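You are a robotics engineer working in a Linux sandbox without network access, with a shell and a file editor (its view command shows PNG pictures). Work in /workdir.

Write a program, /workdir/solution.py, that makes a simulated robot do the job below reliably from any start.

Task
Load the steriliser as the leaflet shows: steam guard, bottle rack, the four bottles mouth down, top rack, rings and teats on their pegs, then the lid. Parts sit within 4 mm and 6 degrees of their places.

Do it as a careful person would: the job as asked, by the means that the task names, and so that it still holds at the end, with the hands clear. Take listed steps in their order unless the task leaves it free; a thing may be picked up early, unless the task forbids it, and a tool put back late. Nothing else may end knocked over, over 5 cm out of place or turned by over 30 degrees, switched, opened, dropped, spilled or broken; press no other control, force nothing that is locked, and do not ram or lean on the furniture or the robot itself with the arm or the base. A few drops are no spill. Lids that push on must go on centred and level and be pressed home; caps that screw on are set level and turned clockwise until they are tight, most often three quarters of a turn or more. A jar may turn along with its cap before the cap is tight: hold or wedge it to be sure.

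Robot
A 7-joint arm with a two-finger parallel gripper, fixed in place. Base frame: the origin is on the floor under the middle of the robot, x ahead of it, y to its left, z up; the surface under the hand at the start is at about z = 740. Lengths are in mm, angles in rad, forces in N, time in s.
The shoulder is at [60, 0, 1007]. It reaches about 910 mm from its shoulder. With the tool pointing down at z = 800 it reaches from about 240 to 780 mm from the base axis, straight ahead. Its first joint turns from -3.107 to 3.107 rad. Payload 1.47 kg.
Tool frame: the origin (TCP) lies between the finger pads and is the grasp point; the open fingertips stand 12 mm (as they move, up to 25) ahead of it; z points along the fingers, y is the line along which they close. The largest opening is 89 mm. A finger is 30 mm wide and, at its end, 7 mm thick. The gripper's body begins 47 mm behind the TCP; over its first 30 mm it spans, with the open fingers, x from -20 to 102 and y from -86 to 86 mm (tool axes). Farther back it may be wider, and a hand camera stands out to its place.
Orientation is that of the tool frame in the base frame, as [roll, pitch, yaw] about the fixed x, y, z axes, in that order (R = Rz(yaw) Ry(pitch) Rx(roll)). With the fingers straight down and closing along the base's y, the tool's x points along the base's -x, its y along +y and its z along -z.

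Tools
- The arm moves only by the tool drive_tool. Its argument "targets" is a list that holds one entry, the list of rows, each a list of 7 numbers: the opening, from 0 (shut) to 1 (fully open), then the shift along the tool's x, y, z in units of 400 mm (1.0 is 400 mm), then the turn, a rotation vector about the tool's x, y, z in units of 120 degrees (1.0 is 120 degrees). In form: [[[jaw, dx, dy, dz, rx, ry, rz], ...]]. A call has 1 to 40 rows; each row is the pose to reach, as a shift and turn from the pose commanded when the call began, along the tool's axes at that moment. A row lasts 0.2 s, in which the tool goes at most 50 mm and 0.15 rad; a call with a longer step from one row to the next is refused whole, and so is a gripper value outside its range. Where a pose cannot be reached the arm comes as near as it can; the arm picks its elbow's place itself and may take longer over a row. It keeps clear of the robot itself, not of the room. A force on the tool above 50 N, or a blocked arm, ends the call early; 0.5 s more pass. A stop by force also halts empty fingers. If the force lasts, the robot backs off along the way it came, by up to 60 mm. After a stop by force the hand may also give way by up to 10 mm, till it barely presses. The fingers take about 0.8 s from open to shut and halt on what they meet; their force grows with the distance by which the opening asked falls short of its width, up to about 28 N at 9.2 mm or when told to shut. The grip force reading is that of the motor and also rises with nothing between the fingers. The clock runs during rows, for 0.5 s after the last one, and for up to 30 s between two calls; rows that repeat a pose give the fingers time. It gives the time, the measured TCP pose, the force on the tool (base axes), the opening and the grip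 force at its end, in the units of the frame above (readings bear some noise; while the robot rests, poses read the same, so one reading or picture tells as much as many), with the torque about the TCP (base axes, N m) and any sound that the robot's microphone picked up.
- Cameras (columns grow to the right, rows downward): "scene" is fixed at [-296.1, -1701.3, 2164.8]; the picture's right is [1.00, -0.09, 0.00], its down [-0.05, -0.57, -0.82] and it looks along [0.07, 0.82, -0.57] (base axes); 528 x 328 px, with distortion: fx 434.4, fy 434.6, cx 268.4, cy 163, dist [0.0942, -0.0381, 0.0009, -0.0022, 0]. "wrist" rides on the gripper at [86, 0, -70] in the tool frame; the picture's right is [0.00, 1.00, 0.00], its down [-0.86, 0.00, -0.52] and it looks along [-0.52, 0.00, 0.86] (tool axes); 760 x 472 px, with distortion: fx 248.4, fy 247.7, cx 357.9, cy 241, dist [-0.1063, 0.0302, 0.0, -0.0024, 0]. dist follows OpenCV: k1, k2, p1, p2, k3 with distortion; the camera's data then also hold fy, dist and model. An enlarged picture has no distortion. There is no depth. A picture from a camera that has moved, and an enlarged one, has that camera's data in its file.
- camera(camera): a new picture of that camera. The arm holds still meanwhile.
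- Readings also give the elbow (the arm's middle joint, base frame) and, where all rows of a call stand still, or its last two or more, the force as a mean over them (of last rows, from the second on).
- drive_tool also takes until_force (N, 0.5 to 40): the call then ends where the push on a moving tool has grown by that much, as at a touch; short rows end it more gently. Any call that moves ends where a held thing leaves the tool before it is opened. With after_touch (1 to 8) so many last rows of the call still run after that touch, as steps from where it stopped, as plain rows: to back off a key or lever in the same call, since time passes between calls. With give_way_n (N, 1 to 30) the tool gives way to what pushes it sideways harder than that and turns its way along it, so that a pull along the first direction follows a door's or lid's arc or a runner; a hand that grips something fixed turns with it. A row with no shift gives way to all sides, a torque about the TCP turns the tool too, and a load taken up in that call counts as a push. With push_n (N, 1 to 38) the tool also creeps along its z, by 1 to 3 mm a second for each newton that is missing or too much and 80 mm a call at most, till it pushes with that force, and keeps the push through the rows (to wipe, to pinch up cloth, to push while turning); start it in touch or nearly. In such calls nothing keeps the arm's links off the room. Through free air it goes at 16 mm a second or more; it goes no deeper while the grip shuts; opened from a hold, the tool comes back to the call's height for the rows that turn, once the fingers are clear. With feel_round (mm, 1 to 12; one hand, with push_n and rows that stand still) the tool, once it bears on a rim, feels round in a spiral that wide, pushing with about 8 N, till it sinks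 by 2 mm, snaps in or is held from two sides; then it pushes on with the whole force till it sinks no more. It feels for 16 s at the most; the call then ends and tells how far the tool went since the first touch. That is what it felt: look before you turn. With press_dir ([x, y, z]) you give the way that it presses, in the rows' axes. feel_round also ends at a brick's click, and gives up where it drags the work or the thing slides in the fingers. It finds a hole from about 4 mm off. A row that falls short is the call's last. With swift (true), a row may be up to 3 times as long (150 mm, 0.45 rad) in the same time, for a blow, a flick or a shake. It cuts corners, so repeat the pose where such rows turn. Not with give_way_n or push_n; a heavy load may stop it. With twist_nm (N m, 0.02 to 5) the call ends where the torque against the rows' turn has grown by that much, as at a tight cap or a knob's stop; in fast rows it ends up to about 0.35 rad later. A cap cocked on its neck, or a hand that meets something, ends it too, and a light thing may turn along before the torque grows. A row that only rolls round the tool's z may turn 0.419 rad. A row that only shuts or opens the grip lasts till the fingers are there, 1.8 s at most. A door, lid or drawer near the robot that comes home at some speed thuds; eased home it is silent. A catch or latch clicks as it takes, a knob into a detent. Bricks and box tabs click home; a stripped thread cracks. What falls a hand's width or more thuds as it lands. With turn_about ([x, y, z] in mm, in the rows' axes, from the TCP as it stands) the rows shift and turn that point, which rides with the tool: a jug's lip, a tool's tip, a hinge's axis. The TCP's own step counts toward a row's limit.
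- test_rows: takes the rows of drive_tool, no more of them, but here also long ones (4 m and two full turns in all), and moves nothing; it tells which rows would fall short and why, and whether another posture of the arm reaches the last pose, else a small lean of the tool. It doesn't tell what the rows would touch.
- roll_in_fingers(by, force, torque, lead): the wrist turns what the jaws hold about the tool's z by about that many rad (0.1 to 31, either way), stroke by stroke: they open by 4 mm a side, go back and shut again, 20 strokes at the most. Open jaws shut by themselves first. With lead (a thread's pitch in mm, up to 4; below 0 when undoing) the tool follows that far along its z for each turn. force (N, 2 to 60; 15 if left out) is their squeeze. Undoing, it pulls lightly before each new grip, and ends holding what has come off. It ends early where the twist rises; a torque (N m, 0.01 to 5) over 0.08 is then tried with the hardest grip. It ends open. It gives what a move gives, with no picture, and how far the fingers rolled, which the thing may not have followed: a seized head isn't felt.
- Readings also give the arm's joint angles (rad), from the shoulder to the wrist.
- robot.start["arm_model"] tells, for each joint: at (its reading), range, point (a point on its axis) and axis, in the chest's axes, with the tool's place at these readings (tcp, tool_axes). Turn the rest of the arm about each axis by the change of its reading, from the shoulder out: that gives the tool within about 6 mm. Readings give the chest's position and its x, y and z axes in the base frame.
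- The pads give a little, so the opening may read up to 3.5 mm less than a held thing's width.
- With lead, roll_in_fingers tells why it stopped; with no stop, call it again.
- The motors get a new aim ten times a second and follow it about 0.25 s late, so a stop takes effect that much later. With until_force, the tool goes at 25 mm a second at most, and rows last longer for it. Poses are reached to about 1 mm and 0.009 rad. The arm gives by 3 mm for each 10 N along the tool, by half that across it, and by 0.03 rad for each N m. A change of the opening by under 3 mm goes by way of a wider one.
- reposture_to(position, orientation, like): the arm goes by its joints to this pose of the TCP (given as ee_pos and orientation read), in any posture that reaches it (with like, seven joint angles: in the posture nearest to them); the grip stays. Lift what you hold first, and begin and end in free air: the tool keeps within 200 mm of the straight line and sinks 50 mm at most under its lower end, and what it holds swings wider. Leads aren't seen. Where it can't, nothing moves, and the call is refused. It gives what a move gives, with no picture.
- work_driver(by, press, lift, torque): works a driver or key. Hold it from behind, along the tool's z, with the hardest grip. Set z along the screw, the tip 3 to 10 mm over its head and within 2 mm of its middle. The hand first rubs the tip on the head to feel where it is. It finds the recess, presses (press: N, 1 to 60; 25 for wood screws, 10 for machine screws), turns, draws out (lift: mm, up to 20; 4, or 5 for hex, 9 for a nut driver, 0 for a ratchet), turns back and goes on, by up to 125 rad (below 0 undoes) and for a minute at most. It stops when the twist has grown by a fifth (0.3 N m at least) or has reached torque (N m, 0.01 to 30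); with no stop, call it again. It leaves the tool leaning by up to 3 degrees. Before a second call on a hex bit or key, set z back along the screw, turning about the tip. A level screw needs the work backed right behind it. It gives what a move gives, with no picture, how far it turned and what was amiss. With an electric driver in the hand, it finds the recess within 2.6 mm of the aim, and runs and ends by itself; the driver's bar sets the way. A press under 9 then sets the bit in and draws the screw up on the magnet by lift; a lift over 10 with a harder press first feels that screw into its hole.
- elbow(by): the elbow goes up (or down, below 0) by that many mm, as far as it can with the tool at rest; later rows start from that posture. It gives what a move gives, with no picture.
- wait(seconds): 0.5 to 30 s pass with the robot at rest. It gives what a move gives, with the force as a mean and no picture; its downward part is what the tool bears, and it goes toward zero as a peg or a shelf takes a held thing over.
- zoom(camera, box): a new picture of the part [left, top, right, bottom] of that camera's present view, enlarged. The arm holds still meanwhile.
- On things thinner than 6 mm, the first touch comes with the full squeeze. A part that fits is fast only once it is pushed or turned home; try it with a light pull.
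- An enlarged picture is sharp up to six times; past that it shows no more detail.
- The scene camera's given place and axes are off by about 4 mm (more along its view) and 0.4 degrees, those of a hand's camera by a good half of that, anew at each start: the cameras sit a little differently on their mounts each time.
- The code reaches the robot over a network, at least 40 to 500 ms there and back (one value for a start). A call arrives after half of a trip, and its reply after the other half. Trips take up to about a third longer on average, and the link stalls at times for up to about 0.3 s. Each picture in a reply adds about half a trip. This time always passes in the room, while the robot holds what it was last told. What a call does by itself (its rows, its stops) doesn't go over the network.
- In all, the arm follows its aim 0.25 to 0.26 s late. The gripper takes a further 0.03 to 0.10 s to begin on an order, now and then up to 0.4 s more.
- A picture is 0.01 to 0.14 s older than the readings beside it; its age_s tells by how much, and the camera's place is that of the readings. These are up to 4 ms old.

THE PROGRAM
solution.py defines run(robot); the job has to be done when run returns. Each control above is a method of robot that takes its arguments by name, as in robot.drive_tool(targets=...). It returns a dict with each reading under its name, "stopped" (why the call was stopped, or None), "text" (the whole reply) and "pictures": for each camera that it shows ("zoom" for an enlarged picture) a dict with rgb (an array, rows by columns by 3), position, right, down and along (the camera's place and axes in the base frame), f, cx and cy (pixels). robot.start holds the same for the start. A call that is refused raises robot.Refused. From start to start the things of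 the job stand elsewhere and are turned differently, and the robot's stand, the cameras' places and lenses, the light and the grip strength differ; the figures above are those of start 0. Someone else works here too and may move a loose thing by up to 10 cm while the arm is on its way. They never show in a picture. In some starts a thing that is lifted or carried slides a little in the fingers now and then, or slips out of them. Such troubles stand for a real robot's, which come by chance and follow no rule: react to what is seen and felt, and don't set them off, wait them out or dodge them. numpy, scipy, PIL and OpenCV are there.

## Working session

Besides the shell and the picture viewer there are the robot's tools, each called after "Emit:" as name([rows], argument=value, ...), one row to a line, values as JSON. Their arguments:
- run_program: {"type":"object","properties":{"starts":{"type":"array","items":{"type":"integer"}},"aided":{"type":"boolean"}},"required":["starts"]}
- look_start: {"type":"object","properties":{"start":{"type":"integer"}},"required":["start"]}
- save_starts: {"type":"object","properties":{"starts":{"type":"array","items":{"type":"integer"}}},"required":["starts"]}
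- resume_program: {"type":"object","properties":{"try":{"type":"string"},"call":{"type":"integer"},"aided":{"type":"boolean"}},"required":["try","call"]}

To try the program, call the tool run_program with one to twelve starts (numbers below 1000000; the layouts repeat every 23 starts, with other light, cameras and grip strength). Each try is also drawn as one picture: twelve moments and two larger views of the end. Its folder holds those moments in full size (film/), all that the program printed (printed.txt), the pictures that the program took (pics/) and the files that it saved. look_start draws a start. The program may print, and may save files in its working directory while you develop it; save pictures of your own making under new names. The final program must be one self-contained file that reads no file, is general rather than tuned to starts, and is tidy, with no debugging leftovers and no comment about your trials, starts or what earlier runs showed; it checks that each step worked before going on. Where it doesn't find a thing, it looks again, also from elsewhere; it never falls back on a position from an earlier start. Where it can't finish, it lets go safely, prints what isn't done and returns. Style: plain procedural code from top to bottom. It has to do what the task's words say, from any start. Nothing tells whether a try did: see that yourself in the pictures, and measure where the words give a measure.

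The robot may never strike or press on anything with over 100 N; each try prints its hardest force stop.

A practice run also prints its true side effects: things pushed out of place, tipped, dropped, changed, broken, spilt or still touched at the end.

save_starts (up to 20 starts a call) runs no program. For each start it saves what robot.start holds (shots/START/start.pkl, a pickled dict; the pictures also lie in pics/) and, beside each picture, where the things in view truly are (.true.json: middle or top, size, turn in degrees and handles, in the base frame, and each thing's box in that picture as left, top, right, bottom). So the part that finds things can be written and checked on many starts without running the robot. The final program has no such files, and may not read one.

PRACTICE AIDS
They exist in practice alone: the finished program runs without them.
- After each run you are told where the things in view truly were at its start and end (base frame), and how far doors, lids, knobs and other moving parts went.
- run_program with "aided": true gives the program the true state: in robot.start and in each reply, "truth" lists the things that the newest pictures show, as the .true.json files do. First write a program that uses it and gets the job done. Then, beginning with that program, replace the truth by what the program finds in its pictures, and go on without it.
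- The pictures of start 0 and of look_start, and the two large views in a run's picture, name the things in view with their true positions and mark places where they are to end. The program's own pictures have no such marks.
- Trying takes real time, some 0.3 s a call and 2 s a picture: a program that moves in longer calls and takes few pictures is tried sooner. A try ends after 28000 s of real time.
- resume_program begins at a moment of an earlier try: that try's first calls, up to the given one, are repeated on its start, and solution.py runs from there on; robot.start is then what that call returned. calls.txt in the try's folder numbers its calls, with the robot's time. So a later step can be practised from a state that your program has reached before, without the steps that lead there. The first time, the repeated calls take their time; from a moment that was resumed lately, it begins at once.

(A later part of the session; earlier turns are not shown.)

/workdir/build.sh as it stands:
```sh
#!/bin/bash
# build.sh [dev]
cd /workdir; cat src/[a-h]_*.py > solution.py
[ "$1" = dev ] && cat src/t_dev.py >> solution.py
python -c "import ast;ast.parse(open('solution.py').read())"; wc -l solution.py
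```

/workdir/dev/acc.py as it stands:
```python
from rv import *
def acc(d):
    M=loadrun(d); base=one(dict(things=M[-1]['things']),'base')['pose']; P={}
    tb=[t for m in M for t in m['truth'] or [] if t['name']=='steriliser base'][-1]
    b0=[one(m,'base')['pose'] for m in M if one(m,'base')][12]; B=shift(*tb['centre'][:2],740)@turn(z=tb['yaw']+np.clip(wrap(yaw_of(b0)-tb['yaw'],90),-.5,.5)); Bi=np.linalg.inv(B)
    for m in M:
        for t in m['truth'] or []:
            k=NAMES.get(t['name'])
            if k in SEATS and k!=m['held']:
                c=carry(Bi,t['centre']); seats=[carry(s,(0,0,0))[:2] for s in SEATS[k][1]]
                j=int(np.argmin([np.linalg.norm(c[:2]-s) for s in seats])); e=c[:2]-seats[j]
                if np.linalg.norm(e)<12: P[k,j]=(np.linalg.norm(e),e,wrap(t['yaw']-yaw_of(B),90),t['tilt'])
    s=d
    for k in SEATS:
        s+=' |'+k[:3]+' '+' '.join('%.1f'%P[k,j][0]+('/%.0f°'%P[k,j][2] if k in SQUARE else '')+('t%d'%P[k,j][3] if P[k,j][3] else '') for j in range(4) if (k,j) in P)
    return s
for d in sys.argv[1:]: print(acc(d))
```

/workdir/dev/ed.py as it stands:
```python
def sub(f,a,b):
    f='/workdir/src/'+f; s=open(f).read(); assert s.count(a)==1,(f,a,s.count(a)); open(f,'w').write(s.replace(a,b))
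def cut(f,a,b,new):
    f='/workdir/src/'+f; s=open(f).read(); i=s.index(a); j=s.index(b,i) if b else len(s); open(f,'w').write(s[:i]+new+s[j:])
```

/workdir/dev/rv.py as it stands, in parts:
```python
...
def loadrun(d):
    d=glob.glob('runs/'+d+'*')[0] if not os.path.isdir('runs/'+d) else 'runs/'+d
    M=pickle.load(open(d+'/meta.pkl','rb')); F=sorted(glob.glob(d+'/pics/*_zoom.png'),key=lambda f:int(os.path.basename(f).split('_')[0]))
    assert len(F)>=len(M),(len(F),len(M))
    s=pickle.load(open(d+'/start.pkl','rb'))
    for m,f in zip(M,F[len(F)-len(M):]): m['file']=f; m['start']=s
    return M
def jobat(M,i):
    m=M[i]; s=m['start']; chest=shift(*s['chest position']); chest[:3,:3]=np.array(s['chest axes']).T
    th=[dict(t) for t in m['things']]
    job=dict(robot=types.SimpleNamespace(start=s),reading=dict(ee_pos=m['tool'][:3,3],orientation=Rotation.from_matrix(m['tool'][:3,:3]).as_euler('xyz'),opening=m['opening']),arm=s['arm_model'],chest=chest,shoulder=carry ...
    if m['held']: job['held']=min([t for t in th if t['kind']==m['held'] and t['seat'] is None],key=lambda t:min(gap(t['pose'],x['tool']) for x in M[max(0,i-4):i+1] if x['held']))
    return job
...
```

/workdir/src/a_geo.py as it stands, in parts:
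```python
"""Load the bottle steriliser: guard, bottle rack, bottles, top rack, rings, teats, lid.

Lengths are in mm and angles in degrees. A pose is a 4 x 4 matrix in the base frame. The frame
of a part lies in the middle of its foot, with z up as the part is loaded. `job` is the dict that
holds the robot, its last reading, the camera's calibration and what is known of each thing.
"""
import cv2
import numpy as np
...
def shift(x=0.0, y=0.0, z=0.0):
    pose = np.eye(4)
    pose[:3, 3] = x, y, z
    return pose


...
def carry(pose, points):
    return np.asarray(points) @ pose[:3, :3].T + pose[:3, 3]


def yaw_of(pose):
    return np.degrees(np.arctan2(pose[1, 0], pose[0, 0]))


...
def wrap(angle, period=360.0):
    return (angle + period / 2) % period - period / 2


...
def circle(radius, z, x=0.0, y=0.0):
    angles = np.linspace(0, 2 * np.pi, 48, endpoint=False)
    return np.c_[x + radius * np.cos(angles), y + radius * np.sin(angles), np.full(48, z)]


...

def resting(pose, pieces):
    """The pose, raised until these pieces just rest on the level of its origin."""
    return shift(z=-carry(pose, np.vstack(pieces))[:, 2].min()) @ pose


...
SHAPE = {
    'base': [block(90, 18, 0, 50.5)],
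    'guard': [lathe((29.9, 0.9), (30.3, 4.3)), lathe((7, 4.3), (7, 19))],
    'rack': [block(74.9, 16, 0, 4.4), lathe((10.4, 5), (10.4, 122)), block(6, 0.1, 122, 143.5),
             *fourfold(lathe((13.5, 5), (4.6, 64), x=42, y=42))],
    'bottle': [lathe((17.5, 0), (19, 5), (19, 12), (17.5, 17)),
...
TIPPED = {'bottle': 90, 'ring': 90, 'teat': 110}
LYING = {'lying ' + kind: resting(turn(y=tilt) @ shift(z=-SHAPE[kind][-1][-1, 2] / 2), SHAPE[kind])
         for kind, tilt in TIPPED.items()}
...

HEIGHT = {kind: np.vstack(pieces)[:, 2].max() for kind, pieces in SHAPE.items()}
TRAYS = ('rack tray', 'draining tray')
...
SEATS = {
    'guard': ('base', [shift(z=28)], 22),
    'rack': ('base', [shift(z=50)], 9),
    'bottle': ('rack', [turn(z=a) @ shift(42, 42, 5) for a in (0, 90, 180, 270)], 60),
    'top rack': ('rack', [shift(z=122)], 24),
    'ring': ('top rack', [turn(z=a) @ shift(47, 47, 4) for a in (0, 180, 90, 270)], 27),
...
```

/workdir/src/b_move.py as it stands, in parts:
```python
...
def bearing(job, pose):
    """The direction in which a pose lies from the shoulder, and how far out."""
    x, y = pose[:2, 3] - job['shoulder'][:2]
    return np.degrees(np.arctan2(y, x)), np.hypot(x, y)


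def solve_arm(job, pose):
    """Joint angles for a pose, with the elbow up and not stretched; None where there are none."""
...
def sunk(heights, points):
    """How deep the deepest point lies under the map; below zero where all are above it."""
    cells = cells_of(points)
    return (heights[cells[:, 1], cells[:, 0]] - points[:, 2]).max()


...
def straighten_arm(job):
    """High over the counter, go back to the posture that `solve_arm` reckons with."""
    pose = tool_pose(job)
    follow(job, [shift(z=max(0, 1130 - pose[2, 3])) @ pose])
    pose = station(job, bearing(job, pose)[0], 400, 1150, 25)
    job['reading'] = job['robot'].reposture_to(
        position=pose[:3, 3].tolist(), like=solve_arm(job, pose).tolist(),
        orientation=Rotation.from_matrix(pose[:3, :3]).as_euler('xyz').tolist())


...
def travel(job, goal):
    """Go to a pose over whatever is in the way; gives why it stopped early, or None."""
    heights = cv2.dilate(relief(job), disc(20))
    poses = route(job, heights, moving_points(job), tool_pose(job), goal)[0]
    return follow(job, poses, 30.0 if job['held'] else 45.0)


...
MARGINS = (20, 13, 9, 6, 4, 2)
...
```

Emit:
run_program(starts=[26,29,46,28], aided=true)

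```text
start 26: the program ran to its end; ended at 1126 s after 743 calls; force stops 0; side effects: steam teat1 is still touched; picture: runs/031_start26/film.png
truly, at the start (base frame, mm): steriliser base middle [309.0, 330.0, 769.0], turned 33.0 degrees; steam guard middle [297.0, 563.0, 753.0], turned 171.0 degrees; bottle rack middle [128.0, 463.0, 817.0], turned -45.0 degrees; top rack middle [4.0, 588.0, 761.0], turned -45.0 degrees; steriliser lid middle [144.0, 709.0, 848.0], turned -45.0 degrees; washed bottle middle [544.0, 194.0, 800.0], turned -82.0 degrees; washed ring middle [509.0, 413.0, 750.0], turned 131.0 degrees; washed teat middle [429.0, 481.0, 758.0], turned -140.0 degrees; washed bottle middle [355.0, 93.0, 796.0], turned 72.0 degrees; washed ring middle [610.0, 69.0, 754.0], turned -67.0 degrees; washed bottle middle [678.0, 328.0, 796.0], turned -50.0 degrees; washed ring middle [676.0, -68.0, 750.0], turned -111.0 degrees; washed teat middle [609.0, 169.0, 762.0], turned -46.0 degrees; washed bottle middle [789.0, 191.0, 796.0], turned 44.0 degrees; washed ring middle [431.0, 40.0, 750.0], turned 124.0 degrees; washed teat middle [587.0, 423.0, 758.0], turned -57.0 degrees
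truly, at the end (base frame, mm): steriliser base middle [309.0, 330.0, 769.0], turned 33.0 degrees; bottle rack middle [310.0, 331.0, 863.0], turned -58.0 degrees; top rack middle [310.0, 332.0, 929.0], turned 122.0 degrees; steriliser lid middle [144.0, 709.0, 848.0], turned -45.0 degrees; washed ring middle [246.0, 346.0, 926.0], turned 139.0 degrees; washed teat middle [429.0, 481.0, 758.0], turned -140.0 degrees; washed bottle middle [297.0, 274.0, 851.0], turned 133.0 degrees; washed ring middle [325.0, 396.0, 926.0], turned -55.0 degrees; washed teat middle [740.0, 19.0, 1079.0], turned -86.0 degrees; washed bottle middle [368.0, 320.0, 851.0], turned 90.0 degrees; washed ring middle [375.0, 316.0, 926.0], turned -30.0 degrees; washed bottle middle [324.0, 389.0, 851.0], turned 95.0 degrees; washed ring middle [295.0, 267.0, 926.0], turned 64.0 degrees; washed teat middle [587.0, 423.0, 758.0], turned -57.0 degrees; folded yellow baby t-shirt middle [937.0, -60.0, 770.0], turned -44.0 degrees; folded yellow baby t-shirt middle [940.0, -52.0, 750.0], turned -46.0 degrees
The robot refused a move: it found no way there; nothing moved
in stand_at
    done = not holding(job) or set_down(job, place)
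                               ~~~~~~~~^^^^^^^^^^^^
  File "solution.py", line 1269, in set_down
    goal = stance_at(job, place)
  File "solution.py", line 1184, in stance_at
    return seat_stance(job, maps, kind, place, inv(job['grip']), job['way']['width'])[1]
           ~~~~~~~~~~~^^^^^^^^^^^^^^^^^^^^^^^^^^^^^^^^^^^^^^^^^^^^^^^^^^^^^^^^^^^^^^^
  File "solution.py", line 531, in seat_stance
    rise = max(SEATS[kind][2], sunk(maps[MARGINS[0]], carry(seat, circle(55, 0)))) + 30
               ~~~~~^^^^^^
KeyError: 'lying teat'

start 29: the program ran to its end; ended at 383 s after 267 calls; force stops 0; side effects: steam bottle2 is still touched; picture: runs/031_start29/film.png
truly, at the start (base frame, mm): steriliser base middle [379.0, 450.0, 769.0], turned -131.0 degrees; steam guard middle [303.0, 676.0, 753.0], turned 133.0 degrees; bottle rack middle [128.0, 534.0, 817.0], turned -45.0 degrees; top rack middle [4.0, 658.0, 761.0], turned -45.0 degrees; steriliser lid middle [144.0, 780.0, 848.0], turned -45.0 degrees; washed bottle middle [563.0, 494.0, 796.0], turned 51.0 degrees; washed ring middle [652.0, 367.0, 750.0], turned 85.0 degrees; washed teat middle [164.0, 360.0, 758.0], turned 131.0 degrees; washed bottle middle [296.0, 306.0, 796.0], turned 122.0 degrees; washed ring middle [658.0, 163.0, 754.0], turned -48.0 degrees; washed teat middle [419.0, 303.0, 762.0], turned -127.0 degrees; washed bottle middle [752.0, 145.0, 796.0], turned 166.0 degrees; washed ring middle [673.0, -6.0, 750.0], turned -65.0 degrees; washed teat middle [458.0, 264.0, 762.0], turned 174.0 degrees; washed bottle middle [800.0, 348.0, 796.0], turned 73.0 degrees; washed ring middle [541.0, 338.0, 754.0], turned -46.0 degrees
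truly, at the end (base frame, mm): steriliser base middle [379.0, 450.0, 769.0], turned -131.0 degrees; bottle rack middle [379.0, 451.0, 863.0], turned -41.0 degrees; top rack middle [4.0, 658.0, 761.0], turned -45.0 degrees; steriliser lid middle [144.0, 780.0, 848.0], turned -45.0 degrees; washed bottle middle [563.0, 494.0, 796.0], turned 51.0 degrees; washed ring middle [652.0, 367.0, 750.0], turned 85.0 degrees; washed teat middle [164.0, 360.0, 758.0], turned 131.0 degrees; washed bottle middle [296.0, 306.0, 796.0], turned 122.0 degrees; washed ring middle [658.0, 163.0, 754.0], turned -48.0 degrees; washed teat middle [419.0, 303.0, 762.0], turned -127.0 degrees; washed bottle middle [725.0, 93.0, 1124.0], turned 154.0 degrees; washed ring middle [673.0, -6.0, 750.0], turned -65.0 degrees; washed teat middle [458.0, 264.0, 762.0], turned 174.0 degrees; washed bottle middle [800.0, 348.0, 796.0], turned 73.0 degrees; washed ring middle [541.0, 338.0, 754.0], turned -46.0 degrees; washed teat middle [487.0, 84.0, 758.0], turned -1.0 degrees
The robot refused a move: it found no way there; nothing moved
 stand_at
    done = not holding(job) or set_down(job, place)
                               ~~~~~~~~^^^^^^^^^^^^
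  File "solution.py", line 1269, in set_down
    goal = stance_at(job, place)
  File "solution.py", line 1184, in stance_at
    return seat_stance(job, maps, kind, place, inv(job['grip']), job['way']['width'])[1]
           ~~~~~~~~~~~^^^^^^^^^^^^^^^^^^^^^^^^^^^^^^^^^^^^^^^^^^^^^^^^^^^^^^^^^^^^^^^
  File "solution.py", line 531, in seat_stance
    rise = max(SEATS[kind][2], sunk(maps[MARGINS[0]], carry(seat, circle(55, 0)))) + 30
               ~~~~~^^^^^^
KeyError: 'lying bottle'

start 46: the program ran to its end; ended at 1293 s after 971 calls; force stops 0; side effects: none; picture: runs/031_start46/film.png
truly, at the start (base frame, mm): steriliser base middle [518.0, 214.0, 769.0], turned -86.0 degrees; steam guard middle [618.0, 390.0, 753.0], turned -120.0 degrees; bottle rack middle [405.0, 453.0, 817.0], turned -95.0 degrees; top rack middle [422.0, 628.0, 761.0], turned -95.0 degrees; steriliser lid middle [605.0, 598.0, 848.0], turned -95.0 degrees; washed bottle middle [689.0, 119.0, 796.0], turned 105.0 degrees; washed ring middle [693.0, -35.0, 750.0], turned -51.0 degrees; washed teat middle [318.0, -83.0, 758.0], turned -100.0 degrees; washed bottle middle [510.0, -135.0, 800.0], turned 153.0 degrees; washed ring middle [347.0, 141.0, 750.0], turned 79.0 degrees; washed teat middle [327.0, -142.0, 758.0], turned -65.0 degrees; washed bottle middle [472.0, -330.0, 796.0], turned 151.0 degrees; washed ring middle [687.0, -297.0, 750.0], turned 135.0 degrees; washed teat middle [722.0, -111.0, 758.0], turned 143.0 degrees; washed bottle middle [340.0, -1.0, 796.0], turned -113.0 degrees; washed ring middle [725.0, -202.0, 750.0], turned 128.0 degrees
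truly, at the end (base frame, mm): steriliser base middle [518.0, 214.0, 769.0], turned -86.0 degrees; bottle rack middle [517.0, 214.0, 863.0], turned -176.0 degrees; top rack middle [517.0, 214.0, 929.0], turned -177.0 degrees; steriliser lid middle [518.0, 215.0, 894.0], turned -86.0 degrees; washed bottle middle [478.0, 169.0, 851.0], turned 151.0 degrees; washed ring middle [468.0, 260.0, 926.0], turned 18.0 degrees; washed teat middle [520.0, 160.0, 934.0], turned 111.0 degrees; washed ring middle [566.0, 169.0, 926.0], turned 34.0 degrees; washed teat middle [460.0, 212.0, 934.0], turned 51.0 degrees; washed ring middle [562.0, 263.0, 926.0], turned 125.0 degrees; washed teat middle [516.0, 270.0, 934.0], turned 166.0 degrees; washed bottle middle [562.0, 177.0, 851.0], turned 137.0 degrees; washed ring middle [472.0, 166.0, 926.0], turned 107.0 degrees; washed teat middle [571.0, 218.0, 934.0], turned 27.0 degrees

start 28: the program ran to its end; ended at 1247 s after 855 calls; force stops 0; side effects: steam teat3 is still touched; picture: runs/031_start28/film.png
truly, at the start (base frame, mm): steriliser base middle [614.0, 236.0, 769.0], turned 176.0 degrees; steam guard middle [639.0, 460.0, 753.0], turned 8.0 degrees; bottle rack middle [418.0, 437.0, 817.0], turned -90.0 degrees; top rack middle [418.0, 613.0, 761.0], turned -90.0 degrees; steriliser lid middle [603.0, 600.0, 848.0], turned -90.0 degrees; washed bottle middle [688.0, 88.0, 796.0], turned -83.0 degrees; washed ring middle [476.0, -81.0, 754.0], turned 64.0 degrees; washed teat middle [596.0, -65.0, 762.0], turned -6.0 degrees; washed bottle middle [407.0, -203.0, 800.0], turned -12.0 degrees; washed ring middle [331.0, -40.0, 750.0], turned 0.0 degrees; washed teat middle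 [528.0, -192.0, 762.0], turned 115.0 degrees; washed bottle middle [327.0, 39.0, 796.0], turned -164.0 degrees; washed ring middle [682.0, -64.0, 750.0], turned 4.0 degrees; washed teat middle [434.0, -1.0, 762.0], turned 106.0 degrees; washed bottle middle [673.0, -268.0, 796.0], turned -94.0 degrees; washed ring middle [728.0, -159.0, 750.0], turned 13.0 degrees
truly, at the end (base frame, mm): steriliser base middle [614.0, 236.0, 769.0], turned 176.0 degrees; bottle rack middle [614.0, 237.0, 863.0], turned 176.0 degrees; top rack middle [614.0, 237.0, 929.0], turned 176.0 degrees; steriliser lid middle [603.0, 600.0, 848.0], turned -90.0 degrees; washed bottle middle [576.0, 283.0, 851.0], turned -69.0 degrees; washed ring middle [564.0, 192.0, 926.0], turned 102.0 degrees; washed teat middle [618.0, 291.0, 934.0], turned 80.0 degrees; washed bottle middle [659.0, 275.0, 851.0], turned 55.0 degrees; washed ring middle [572.0, 287.0, 926.0], turned 37.0 degrees; washed bottle middle [568.0, 199.0, 851.0], turned -40.0 degrees; washed ring middle [657.0, 187.0, 926.0], turned 47.0 degrees; washed teat middle [610.0, 181.0, 934.0], turned 102.0 degrees; washed bottle middle [653.0, 192.0, 851.0], turned -81.0 degrees; washed ring middle [664.0, 280.0, 926.0], turned -15.0 degrees; washed teat middle [463.0, 491.0, 1080.0], turned -119.0 degrees; rack tray middle [515.0, 525.0, 746.0], turned -90.0 degrees
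The robot refused a move: it found no way there; nothing moved
in stand_at
    done = not holding(job) or set_down(job, place)
                               ~~~~~~~~^^^^^^^^^^^^
  File "solution.py", line 1269, in set_down
    goal = stance_at(job, place)
  File "solution.py", line 1184, in stance_at
    return seat_stance(job, maps, kind, place, inv(job['grip']), job['way']['width'])[1]
           ~~~~~~~~~~~^^^^^^^^^^^^^^^^^^^^^^^^^^^^^^^^^^^^^^^^^^^^^^^^^^^^^^^^^^^^^^^
  File "solution.py", line 531, in seat_stance
    rise = max(SEATS[kind][2], sunk(maps[MARGINS[0]], carry(seat, circle(55, 0)))) + 30
               ~~~~~^^^^^^
KeyError: 'lying teat'
```

```bash
cd /workdir; for r in 26 29 28; do grep -B4 "Traceback" runs/031_start$r/log.txt | cut -c1-330; tail -3 runs/031_start$r/calls.txt; done; grep "TIP\|SHORT\|STOP\|set_upright\|lower" runs/031_start46/log.txt | grep -A6 "> set_upright" | cut -c1-200; grep -l "refused" runs/*/printed.txt
```

```text
1121 #740 p147 > straighten_arm 
1121 #741 p147 TEXT drive_tool  -24.7, 1148.2] out of reach, approached as far as the arm can: row 9 (row 9: the arm is stretched; short by 28.0 mm and 0.0 rad) joints allow a turn about the tool's z of: [1.047, -5.236] chest posit
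1125 #742 p147 SHORT [ 745.    18.8 1130. ] time_s: 1125.4 | ee_pos: [740.1, 19.6, 1102.4] | orientation: [3.141, 0.33, -2.112] | wrist_force: [-0.7, 0.3, 0.0] | mean force: [-0.06, 0.14, -0.22] | moment: [0.03, 0.0, 0.0] | opening: 29.4 | gripper_force: 24.9 | joint angles: [0.003, 0.904, -0.417, 0.38, 0.651, 1.745, 2.032] | el
1125 #742 p147 > stand_at 
1125 #742 p147 Traceback (most recent call last):
--
Refused: it found no way there; nothing moved

During handling of the above exception, another exception occurred:

Traceback (most recent call last):
740 1121.3 s zoom
741 1124.2 s drive_tool
742 1125.4 s wait
 379 #264 p61    fit lying bottle take q1.00 d [-0.1 -1.1 -0.3] [-0.1 -0.8 -0. ] true[-0.8  0.3 -0.6] tilt 91
 379 #264 p61  < take True F [0.0, -0.4, -0.7] op 49.9
 379 #264 p61  > straighten_arm 
 383 #266 p61  > stand_at 
 383 #266 p61  Traceback (most recent call last):
--
Refused: it found no way there; nothing moved

During handling of the above exception, another exception occurred:

Traceback (most recent call last):
264 379.1 s zoom
265 381.7 s drive_tool
266 382.7 s wait
1242 #852 p152 > straighten_arm 
1242 #853 p152 TEXT drive_tool  235.8, 1148.0] out of reach, approached as far as the arm can: row 9 (row 9: the arm is stretched; short by 38.0 mm and 0.0 rad) joints allow a turn about the tool's z of: [4.538, -1.571] chest posit
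1247 #854 p152 SHORT [ 461.5  495.7 1130. ] time_s: 1246.9 | ee_pos: [460.8, 492.9, 1099.6] | orientation: [3.14, 0.487, 2.475] | wrist_force: [-0.5, -0.2, 0.6] | mean force: [-0.07, -0.31, 0.18] | moment: [0.0, 0.02, 0.03] | opening: 28.9 | gripper_force: 27.6 | joint angles: [0.986, 0.935, 0.569, 0.354, -0.99, 1.988, -1.482] |
1247 #854 p152 > stand_at 
1247 #854 p152 Traceback (most recent call last):
--
Refused: it found no way there; nothing moved

During handling of the above exception, another exception occurred:

Traceback (most recent call last):
852 1242.5 s zoom
853 1245.7 s drive_tool
854 1246.9 s wait
 386 #278 p56  > set_upright lying bottle[ 444.5 -191.3  744. ]
 429 #305 p61    fit lying bottle set_upright q1.00 d [-0.  -0.1 -0.2] [-0.  0.  0.] true[ 0.5 -0.1 -0.5] tilt 1
 429 #305 p61  > lower 
 442 #309 p61  < lower 0.08483764605318811 F [0.0, 0.1, 1.1] op 49.6
 450 #312 p61  < set_upright None F [0.1, -0.4, -0.5] op 88.9
 536 #386 p76  > lower 
 542 #388 p76  < lower 0.2942109887667357 F [-0.4, -0.2, 0.8] op 49.0
--
1003 #756 p142 > set_upright lying teat[440.9 451.  744. ]
1051 #784 p147   fit lying teat set_upright q0.91 d [-0.1  0.  -0. ] [ 0.2 -0.1  0. ] true[-0.7  0.8  0.3] tilt 24
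1051 #784 p147   fit lying teat set_upright q0.91 d [-0.1  0.   5. ] [ 0.3 -0.2  0. ] true[-0.8  0.8  0.4] tilt 24
1051 #784 p147 > lower 
1064 #787 p147 < lower -0.46050892878417926 F [-0.1, 0.5, -0.1] op 29.4
1070 #790 p147 < set_upright None F [0.1, -0.5, 0.4] op 88.8
1146 #852 p162 > lower 
runs/031_start26/printed.txt
runs/031_start28/printed.txt
runs/031_start29/printed.txt
```

```bash
cd /workdir/dev; python - <<'EOF'
from ed import *
sub('b_move.py',"""    job['reading'] = job['robot'].reposture_to(
        position=pose[:3, 3].tolist(), like=solve_arm(job, pose).tolist(),
        orientation=Rotation.from_matrix(pose[:3, :3]).as_euler('xyz').tolist())
""","""    for _ in range(2):
        try:
            job['reading'] = job['robot'].reposture_to(
                position=pose[:3, 3].tolist(), like=solve_arm(job, pose).tolist(),
                orientation=Rotation.from_matrix(pose[:3, :3]).as_euler('xyz').tolist())
            return
        except job['robot'].Refused:
            travel(job, pose)
""")
sub('b_move.py',"""    rise = max(SEATS[kind][2], sunk(maps[MARGINS[0]], carry(seat, circle(55, 0)))) + 30
""","""    entry = SEATS[kind][2] if kind in SEATS else 0
    rise = max(entry, sunk(maps[MARGINS[0]], carry(seat, circle(55, 0)))) + 30
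""")
EOF
cd ..; grep -n "SEATS\[" src/[a-f]_*.py; grep -n "GRIPS\[\|HEIGHT\[thing" src/[a-f]_*.py
```

```text
src/b_move.py:315:    entry = SEATS[kind][2] if kind in SEATS else 0
src/e_survey.py:92:    missing = len(SEATS[kind][1]) if kind in SEATS else 1
src/f_work.py:120:    guide = one(job, 'top rack') if SEATS[kind][0] == 'top rack' else base
src/f_work.py:132:    above, heading = shift(z=SEATS[kind][2] + 30) @ goal, turn(z=yaw_of(goal))
src/f_work.py:136:    if SEATS[kind][0] == 'top rack':
src/f_work.py:147:    bearer, entry = one(job, SEATS[kind][0]), SEATS[kind][2]
src/f_work.py:202:    kind, place = thing['kind'], one(job, SEATS[thing['kind']][0])['pose'] @ seat
src/f_work.py:237:        place = one(job, SEATS[kind][0])['pose'] @ seat
src/b_move.py:273:    for width, lowest, opening, steepest, price in GRIPS[kind]:
src/e_survey.py:40:    middle = carry(thing['pose'], (0, 0, HEIGHT[thing['kind']] / 2))
src/f_work.py:47:    withdraw(job, HEIGHT[thing['kind']] - way['lowest'] + 15)
src/f_work.py:53:    over = shift(z=HEIGHT[thing['kind']] - way['lowest'] + 8)
src/f_work.py:71:        withdraw(job, HEIGHT[thing['kind']] - way['lowest'] + 15)
src/f_work.py:194:    top, present = carry(thing['pose'], (0, 0, HEIGHT[thing['kind']])), tool_pose(job)
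```

```bash
cd /workdir; awk 'length>100' src/[a-f]_*.py; ./build.sh dev; cat src/t_tip.py >> solution.py
```

```text
1498 solution.py
```

Emit:
run_program(starts=[26,29,28], aided=true)

```text
start 26: the program ran to its end; ended at 1392 s after 943 calls; force stops 0; side effects: none; picture: runs/032_start26/film.png
truly, at the start (base frame, mm): steriliser base middle [309.0, 330.0, 769.0], turned 33.0 degrees; steam guard middle [297.0, 563.0, 753.0], turned 171.0 degrees; bottle rack middle [128.0, 463.0, 817.0], turned -45.0 degrees; top rack middle [4.0, 588.0, 761.0], turned -45.0 degrees; steriliser lid middle [144.0, 709.0, 848.0], turned -45.0 degrees; washed bottle middle [544.0, 194.0, 800.0], turned -82.0 degrees; washed ring middle [509.0, 413.0, 750.0], turned 131.0 degrees; washed teat middle [429.0, 481.0, 758.0], turned -140.0 degrees; washed bottle middle [355.0, 93.0, 796.0], turned 72.0 degrees; washed ring middle [610.0, 69.0, 754.0], turned -67.0 degrees; washed bottle middle [678.0, 328.0, 796.0], turned -50.0 degrees; washed ring middle [676.0, -68.0, 750.0], turned -111.0 degrees; washed teat middle [609.0, 169.0, 762.0], turned -46.0 degrees; washed bottle middle [789.0, 191.0, 796.0], turned 44.0 degrees; washed ring middle [431.0, 40.0, 750.0], turned 124.0 degrees; washed teat middle [587.0, 423.0, 758.0], turned -57.0 degrees
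truly, at the end (base frame, mm): steriliser base middle [309.0, 330.0, 769.0], turned 33.0 degrees; bottle rack middle [309.0, 330.0, 863.0], turned -58.0 degrees; top rack middle [309.0, 329.0, 929.0], turned -149.0 degrees; steriliser lid middle [309.0, 330.0, 894.0], turned -57.0 degrees; washed ring middle [293.0, 265.0, 926.0], turned 65.0 degrees; washed teat middle [357.0, 359.0, 934.0], turned -85.0 degrees; washed ring middle [324.0, 394.0, 926.0], turned -54.0 degrees; washed teat middle [262.0, 302.0, 934.0], turned 171.0 degrees; washed bottle middle [295.0, 271.0, 851.0], turned 2.0 degrees; washed ring middle [245.0, 345.0, 926.0], turned -25.0 degrees; washed teat middle [337.0, 283.0, 934.0], turned 22.0 degrees; washed bottle middle [368.0, 316.0, 851.0], turned -179.0 degrees; washed ring middle [374.0, 314.0, 926.0], turned 161.0 degrees; washed teat middle [282.0, 376.0, 934.0], turned -45.0 degrees

start 29: the program ran to its end; ended at 1304 s after 978 calls; force stops 0; side effects: none; picture: runs/032_start29/film.png
truly, at the start (base frame, mm): steriliser base middle [379.0, 450.0, 769.0], turned -131.0 degrees; steam guard middle [303.0, 676.0, 753.0], turned 133.0 degrees; bottle rack middle [128.0, 534.0, 817.0], turned -45.0 degrees; top rack middle [4.0, 658.0, 761.0], turned -45.0 degrees; steriliser lid middle [144.0, 780.0, 848.0], turned -45.0 degrees; washed bottle middle [563.0, 494.0, 796.0], turned 51.0 degrees; washed ring middle [652.0, 367.0, 750.0], turned 85.0 degrees; washed teat middle [164.0, 360.0, 758.0], turned 131.0 degrees; washed bottle middle [296.0, 306.0, 796.0], turned 122.0 degrees; washed ring middle [658.0, 163.0, 754.0], turned -48.0 degrees; washed teat middle [419.0, 303.0, 762.0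], turned -127.0 degrees; washed bottle middle [752.0, 145.0, 796.0], turned 166.0 degrees; washed ring middle [673.0, -6.0, 750.0], turned -65.0 degrees; washed teat middle [458.0, 264.0, 762.0], turned 174.0 degrees; washed bottle middle [800.0, 348.0, 796.0], turned 73.0 degrees; washed ring middle [541.0, 338.0, 754.0], turned -46.0 degrees
truly, at the end (base frame, mm): steriliser base middle [379.0, 450.0, 769.0], turned -131.0 degrees; bottle rack middle [378.0, 449.0, 863.0], turned -41.0 degrees; top rack middle [378.0, 449.0, 929.0], turned -130.0 degrees; steriliser lid middle [380.0, 450.0, 894.0], turned -40.0 degrees; washed bottle middle [437.0, 452.0, 851.0], turned 170.0 degrees; washed ring middle [443.0, 454.0, 926.0], turned 141.0 degrees; washed teat middle [414.0, 491.0, 934.0], turned -174.0 degrees; washed bottle middle [381.0, 391.0, 851.0], turned -177.0 degrees; washed ring middle [383.0, 383.0, 926.0], turned -82.0 degrees; washed teat middle [336.0, 484.0, 934.0], turned -36.0 degrees; washed bottle middle [320.0, 446.0, 851.0], turned -175.0 degrees; washed ring middle [373.0, 514.0, 926.0], turned -55.0 degrees; washed teat middle [342.0, 406.0, 934.0], turned -54.0 degrees; washed ring middle [312.0, 445.0, 926.0], turned 76.0 degrees; washed teat middle [421.0, 413.0, 934.0], turned 36.0 degrees

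start 28: the program ran to its end; ended at 1467 s after 978 calls; force stops 0; side effects: none; picture: runs/032_start28/film.png
truly, at the start (base frame, mm): steriliser base middle [614.0, 236.0, 769.0], turned 176.0 degrees; steam guard middle [639.0, 460.0, 753.0], turned 8.0 degrees; bottle rack middle [418.0, 437.0, 817.0], turned -90.0 degrees; top rack middle [418.0, 613.0, 761.0], turned -90.0 degrees; steriliser lid middle [603.0, 600.0, 848.0], turned -90.0 degrees; washed bottle middle [688.0, 88.0, 796.0], turned -83.0 degrees; washed ring middle [476.0, -81.0, 754.0], turned 64.0 degrees; washed teat middle [596.0, -65.0, 762.0], turned -6.0 degrees; washed bottle middle [407.0, -203.0, 800.0], turned -12.0 degrees; washed ring middle [331.0, -40.0, 750.0], turned 0.0 degrees; washed teat middle [528.0, -192.0, 762.0], turned 115.0 degrees; washed bottle middle [327.0, 39.0, 796.0], turned -164.0 degrees; washed ring middle [682.0, -64.0, 750.0], turned 4.0 degrees; washed teat middle [434.0, -1.0, 762.0], turned 106.0 degrees; washed bottle middle [673.0, -268.0, 796.0], turned -94.0 degrees; washed ring middle [728.0, -159.0, 750.0], turned 13.0 degrees
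truly, at the end (base frame, mm): steriliser base middle [614.0, 236.0, 769.0], turned 176.0 degrees; bottle rack middle [614.0, 237.0, 863.0], turned 176.0 degrees; top rack middle [614.0, 237.0, 929.0], turned 175.0 degrees; steriliser lid middle [615.0, 235.0, 894.0], turned -94.0 degrees; washed bottle middle [570.0, 198.0, 851.0], turned 142.0 degrees; washed ring middle [563.0, 194.0, 926.0], turned 30.0 degrees; washed teat middle [618.0, 290.0, 934.0], turned 86.0 degrees; washed ring middle [658.0, 185.0, 926.0], turned 38.0 degrees; washed teat middle [669.0, 232.0, 934.0], turned -150.0 degrees; washed bottle middle [577.0, 282.0, 851.0], turned 174.0 degrees; washed ring middle [571.0, 288.0, 926.0], turned 40.0 degrees; washed teat middle [611.0, 182.0, 934.0], turned 107.0 degrees; washed bottle middle [653.0, 192.0, 851.0], turned -81.0 degrees; washed ring middle [666.0, 279.0, 926.0], turned -15.0 degrees; washed teat middle [559.0, 243.0, 934.0], turned 25.0 degrees
```

```bash
cd /workdir; export OMP_NUM_THREADS=1; for r in 26 29 28; do echo == $r; grep " TIP\|SHORT\|False\|check_seat None\|STOP\|Traceback\|stand_at\|> set_upright\|thud\|press" runs/032_start$r/log.txt | cut -c1-170; done; python - <<'EOF'
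import sys,glob,os; sys.path.insert(0,'dev')
from rv import *
for d in sorted(glob.glob('runs/032*')):
    M=loadrun(os.path.basename(d))
    for i,m in enumerate(M):
        if m['held'] and m['held'].startswith('lying'):
            job=jobat(M,i)
            print(d[5:],i,m['held'],'out %.0f z %.0f'%(bearing(job,m['tool'])[1],m['tool'][2,3]),'twist %.0f'%wrap(yaw_of(m['tool'])-bearing(job,m['tool'])[0]),'lean %.0f'%np.degrees(np.arcsin(m['tool'][2,0])),np.round(m['joints'],2).tolist())
EOF
python dev/acc.py 032_start26 032_start29 032_start28; cat dev/bias.py
```

```text
== 26
 227 #153 p31  TIP bottle [ 76.3 483.6 785.1] twist 111.2810174519567
 316 #197 p44  > set_upright lying bottle[129.8 492.2 744. ]
1004 #683 p135 TIP teat [ 47.9 497.7 776.5] twist 162.63185240451077
1088 #728 p147 > set_upright lying teat[ 55.6 517.9 744. ]
== 29
  98 #57  p15  < take False F [0.2, -0.2, -0.4] op 44.1
 352 #259 p56  TIP bottle [ 94.2 590.5 785.3] twist 108.87929910386481
 417 #297 p67  > set_upright lying bottle[154.  577.2 744. ]
 809 #602 p127 > stand_at 
 818 #607 p127 < stand_at None F [0.0, 0.0, -0.7] op 50.7
 898 #677 p138 TIP teat [464.1 221.4 776.5] twist -110.0090258412459
 977 #723 p151 > set_upright lying teat[458.8 242.6 744. ]
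== 28
 313 #194 p38  TIP bottle [370.6 449.4 785.1] twist 130.2285290658118
 398 #241 p50  > set_upright lying bottle[427.6 463.7 744. ]
1109 #745 p138 TIP teat [441.4  73.1 779.4] twist -86.43355527420273
1181 #789 p149 > set_upright lying teat[435.   96.2 740. ]
1299 #854 p161 SHORT [ 658.8 -160.6 1130. ] time_s: 1298.8 | ee_pos: [662.9, -160.5, 1136.9] | orientation: [3.133, -0.523, -0.257] | wrist_force: [-0.2, 0.0, -0.1] | mea
032_start26 48 lying bottle out 480 z 799 twist 114 lean -21 [1.73, 0.27, -0.13, 2.28, -0.62, 0.56, -1.36]
032_start26 49 lying bottle out 502 z 1020 twist -64 lean 70 [1.37, 0.08, 0.55, 2.16, -1.32, 1.4, 2.21]
032_start26 151 lying teat out 521 z 803 twist -18 lean 50 [1.58, 0.29, 0.04, 2.33, -2.39, 0.42, 2.67]
032_start26 152 lying teat out 495 z 954 twist 37 lean -35 [1.68, 0.56, 0.03, 1.33, -0.3, 1.8, -0.47]
032_start28 54 lying bottle out 564 z 798 twist 131 lean -21 [1.17, 0.45, -0.17, 2.05, -0.52, 0.47, -1.78]
032_start28 55 lying bottle out 583 z 1019 twist -65 lean 70 [-0.87, -0.63, 1.92, 1.92, -0.81, 0.9, 1.92]
032_start28 153 lying teat out 387 z 800 twist 87 lean 41 [1.86, -0.6, -1.92, 2.45, 0.19, 0.7, -2.01]
032_start28 154 lying teat out 575 z 955 twist 54 lean -35 [0.93, 0.82, 0.21, 0.92, -0.55, 1.88, -0.72]
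032_start29 71 lying bottle out 569 z 800 twist 110 lean -21 [1.67, 0.51, -0.11, 1.91, -0.5, 0.7, -1.44]
032_start29 72 lying bottle out 547 z 1019 twist -65 lean 70 [1.1, 0.28, 0.78, 1.99, -1.43, 1.51, 2.19]
032_start29 155 lying teat out 466 z 802 twist -116 lean -19 [0.3, 0.22, 0.16, 2.34, 0.57, 0.53, 1.45]
032_start29 156 lying teat out 553 z 949 twist -64 lean 65 [1.19, 0.4, 0.81, 2.01, -1.48, 1.45, 2.28]
032_start26 |gua 1.0 |rac 0.0/-0° |bot 1.0 1.0 1.5 1.5 |top 1.0/-2° |rin 1.1 1.6 1.1 1.6 |tea 1.7 1.7 2.6 1.7 |lid 0.0/0°
032_start29 |gua 1.0 |rac 1.4/-0° |bot 2.4 2.7 0.9 0.5 |top 1.4/1° |rin 1.2 2.5 2.5 0.7 |tea 2.6 1.1 2.3 |lid 1.0/1°
032_start28 |gua 1.0 |rac 1.0/0° |bot 1.3 1.2 0.9 1.8 |top 1.0/-1° |rin 1.3 1.5 0.9 1.5 |tea 0.3 1.5 0.9 |lid 1.4/0°
from rv import *
out={k:[] for k in ('guard','rack','top rack','lid')}
for d in sys.argv[1:]:
    M=loadrun(d)
    tb=[t for m in M for t in m['truth'] or [] if t['name']=='steriliser base'][-1]
    for k in out:
        I=[i for i,m in enumerate(M) if m['held']==k]
        if not I or I[-1]+2>=len(M) and k!='lid': continue
        i=I[-1]; T=[t for t in M[min(i+1,len(M)-1)]['truth'] if NAMES.get(t['name'])==k]
        if not T or M[min(i+1,len(M)-1)]['held']: continue
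        H=turn(z=yaw_of(M[i]['tool']))[:2,:2]
        e=np.array(T[0]['centre'][:2])-tb['centre'][:2]
        if np.linalg.norm(e)>8: continue
        b=one(M[i],'base')['pose'][:2,3]-tb['centre'][:2]
        th=[t for t in M[i]['truth'] if NAMES.get(t['name'])==k]
        h=(carry(M[i]['tool']@M[i+1]['grip'],(0,0,0)) if 0 else 0)
        later=M[min(i+2,len(M)-1)]; own=(one(later,k)['pose']-one(later,'base')['pose'])[:2,3]
        out[k].append(np.r_[e@H,b@H,own@H,tilt_of(M[i]['tool']@FINGERS_DOWN)])
for k,v in out.items():
    v=np.array(v); print(k,len(v),'mean',v.mean(0).round(2),'std',v.std(0).round(2),'rms',np.sqrt((v[:,:2]**2).sum(1).mean()).round(2),'max',np.hypot(v[:,0],v[:,1]).max().round(1))
    if k in('rack','lid'): print(v.round(1))
```

```bash
cd /workdir/dev; python - <<'EOF'
from ed import *
sub('a_geo.py',"""top rack, rings, teats, lid.

""","""top rack, rings, teats, lid.

The hand camera surveys the counter and is calibrated on the steriliser's base. Each part is then
gripped, measured in the fingers, lowered onto its seat by feel and checked in a picture. Where a
step fails, the counter is surveyed again, and a part that has tipped over is stood up.

""")
sub('a_geo.py',"""def resting(pose, pieces):""","""def top_of(pieces):
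    return np.vstack(pieces)[:, 2].max()


def resting(pose, pieces):""")
sub('a_geo.py',"shift(z=-SHAPE[kind][-1][-1, 2] / 2)","shift(z=-top_of(SHAPE[kind]) / 2)")
sub('a_geo.py',"HEIGHT = {kind: np.vstack(pieces)[:, 2].max() for","HEIGHT = {kind: top_of(pieces) for")
EOF
cd ..; awk 'length>100' src/[a-f]_*.py; ./build.sh; python -m pyflakes solution.py 2>&1 | head; python -c "import solution" && cp solution.py solution_033.py && cp -r src src_bak_033
```

```text
1447 solution.py
python3.13: No module named pyflakes
```

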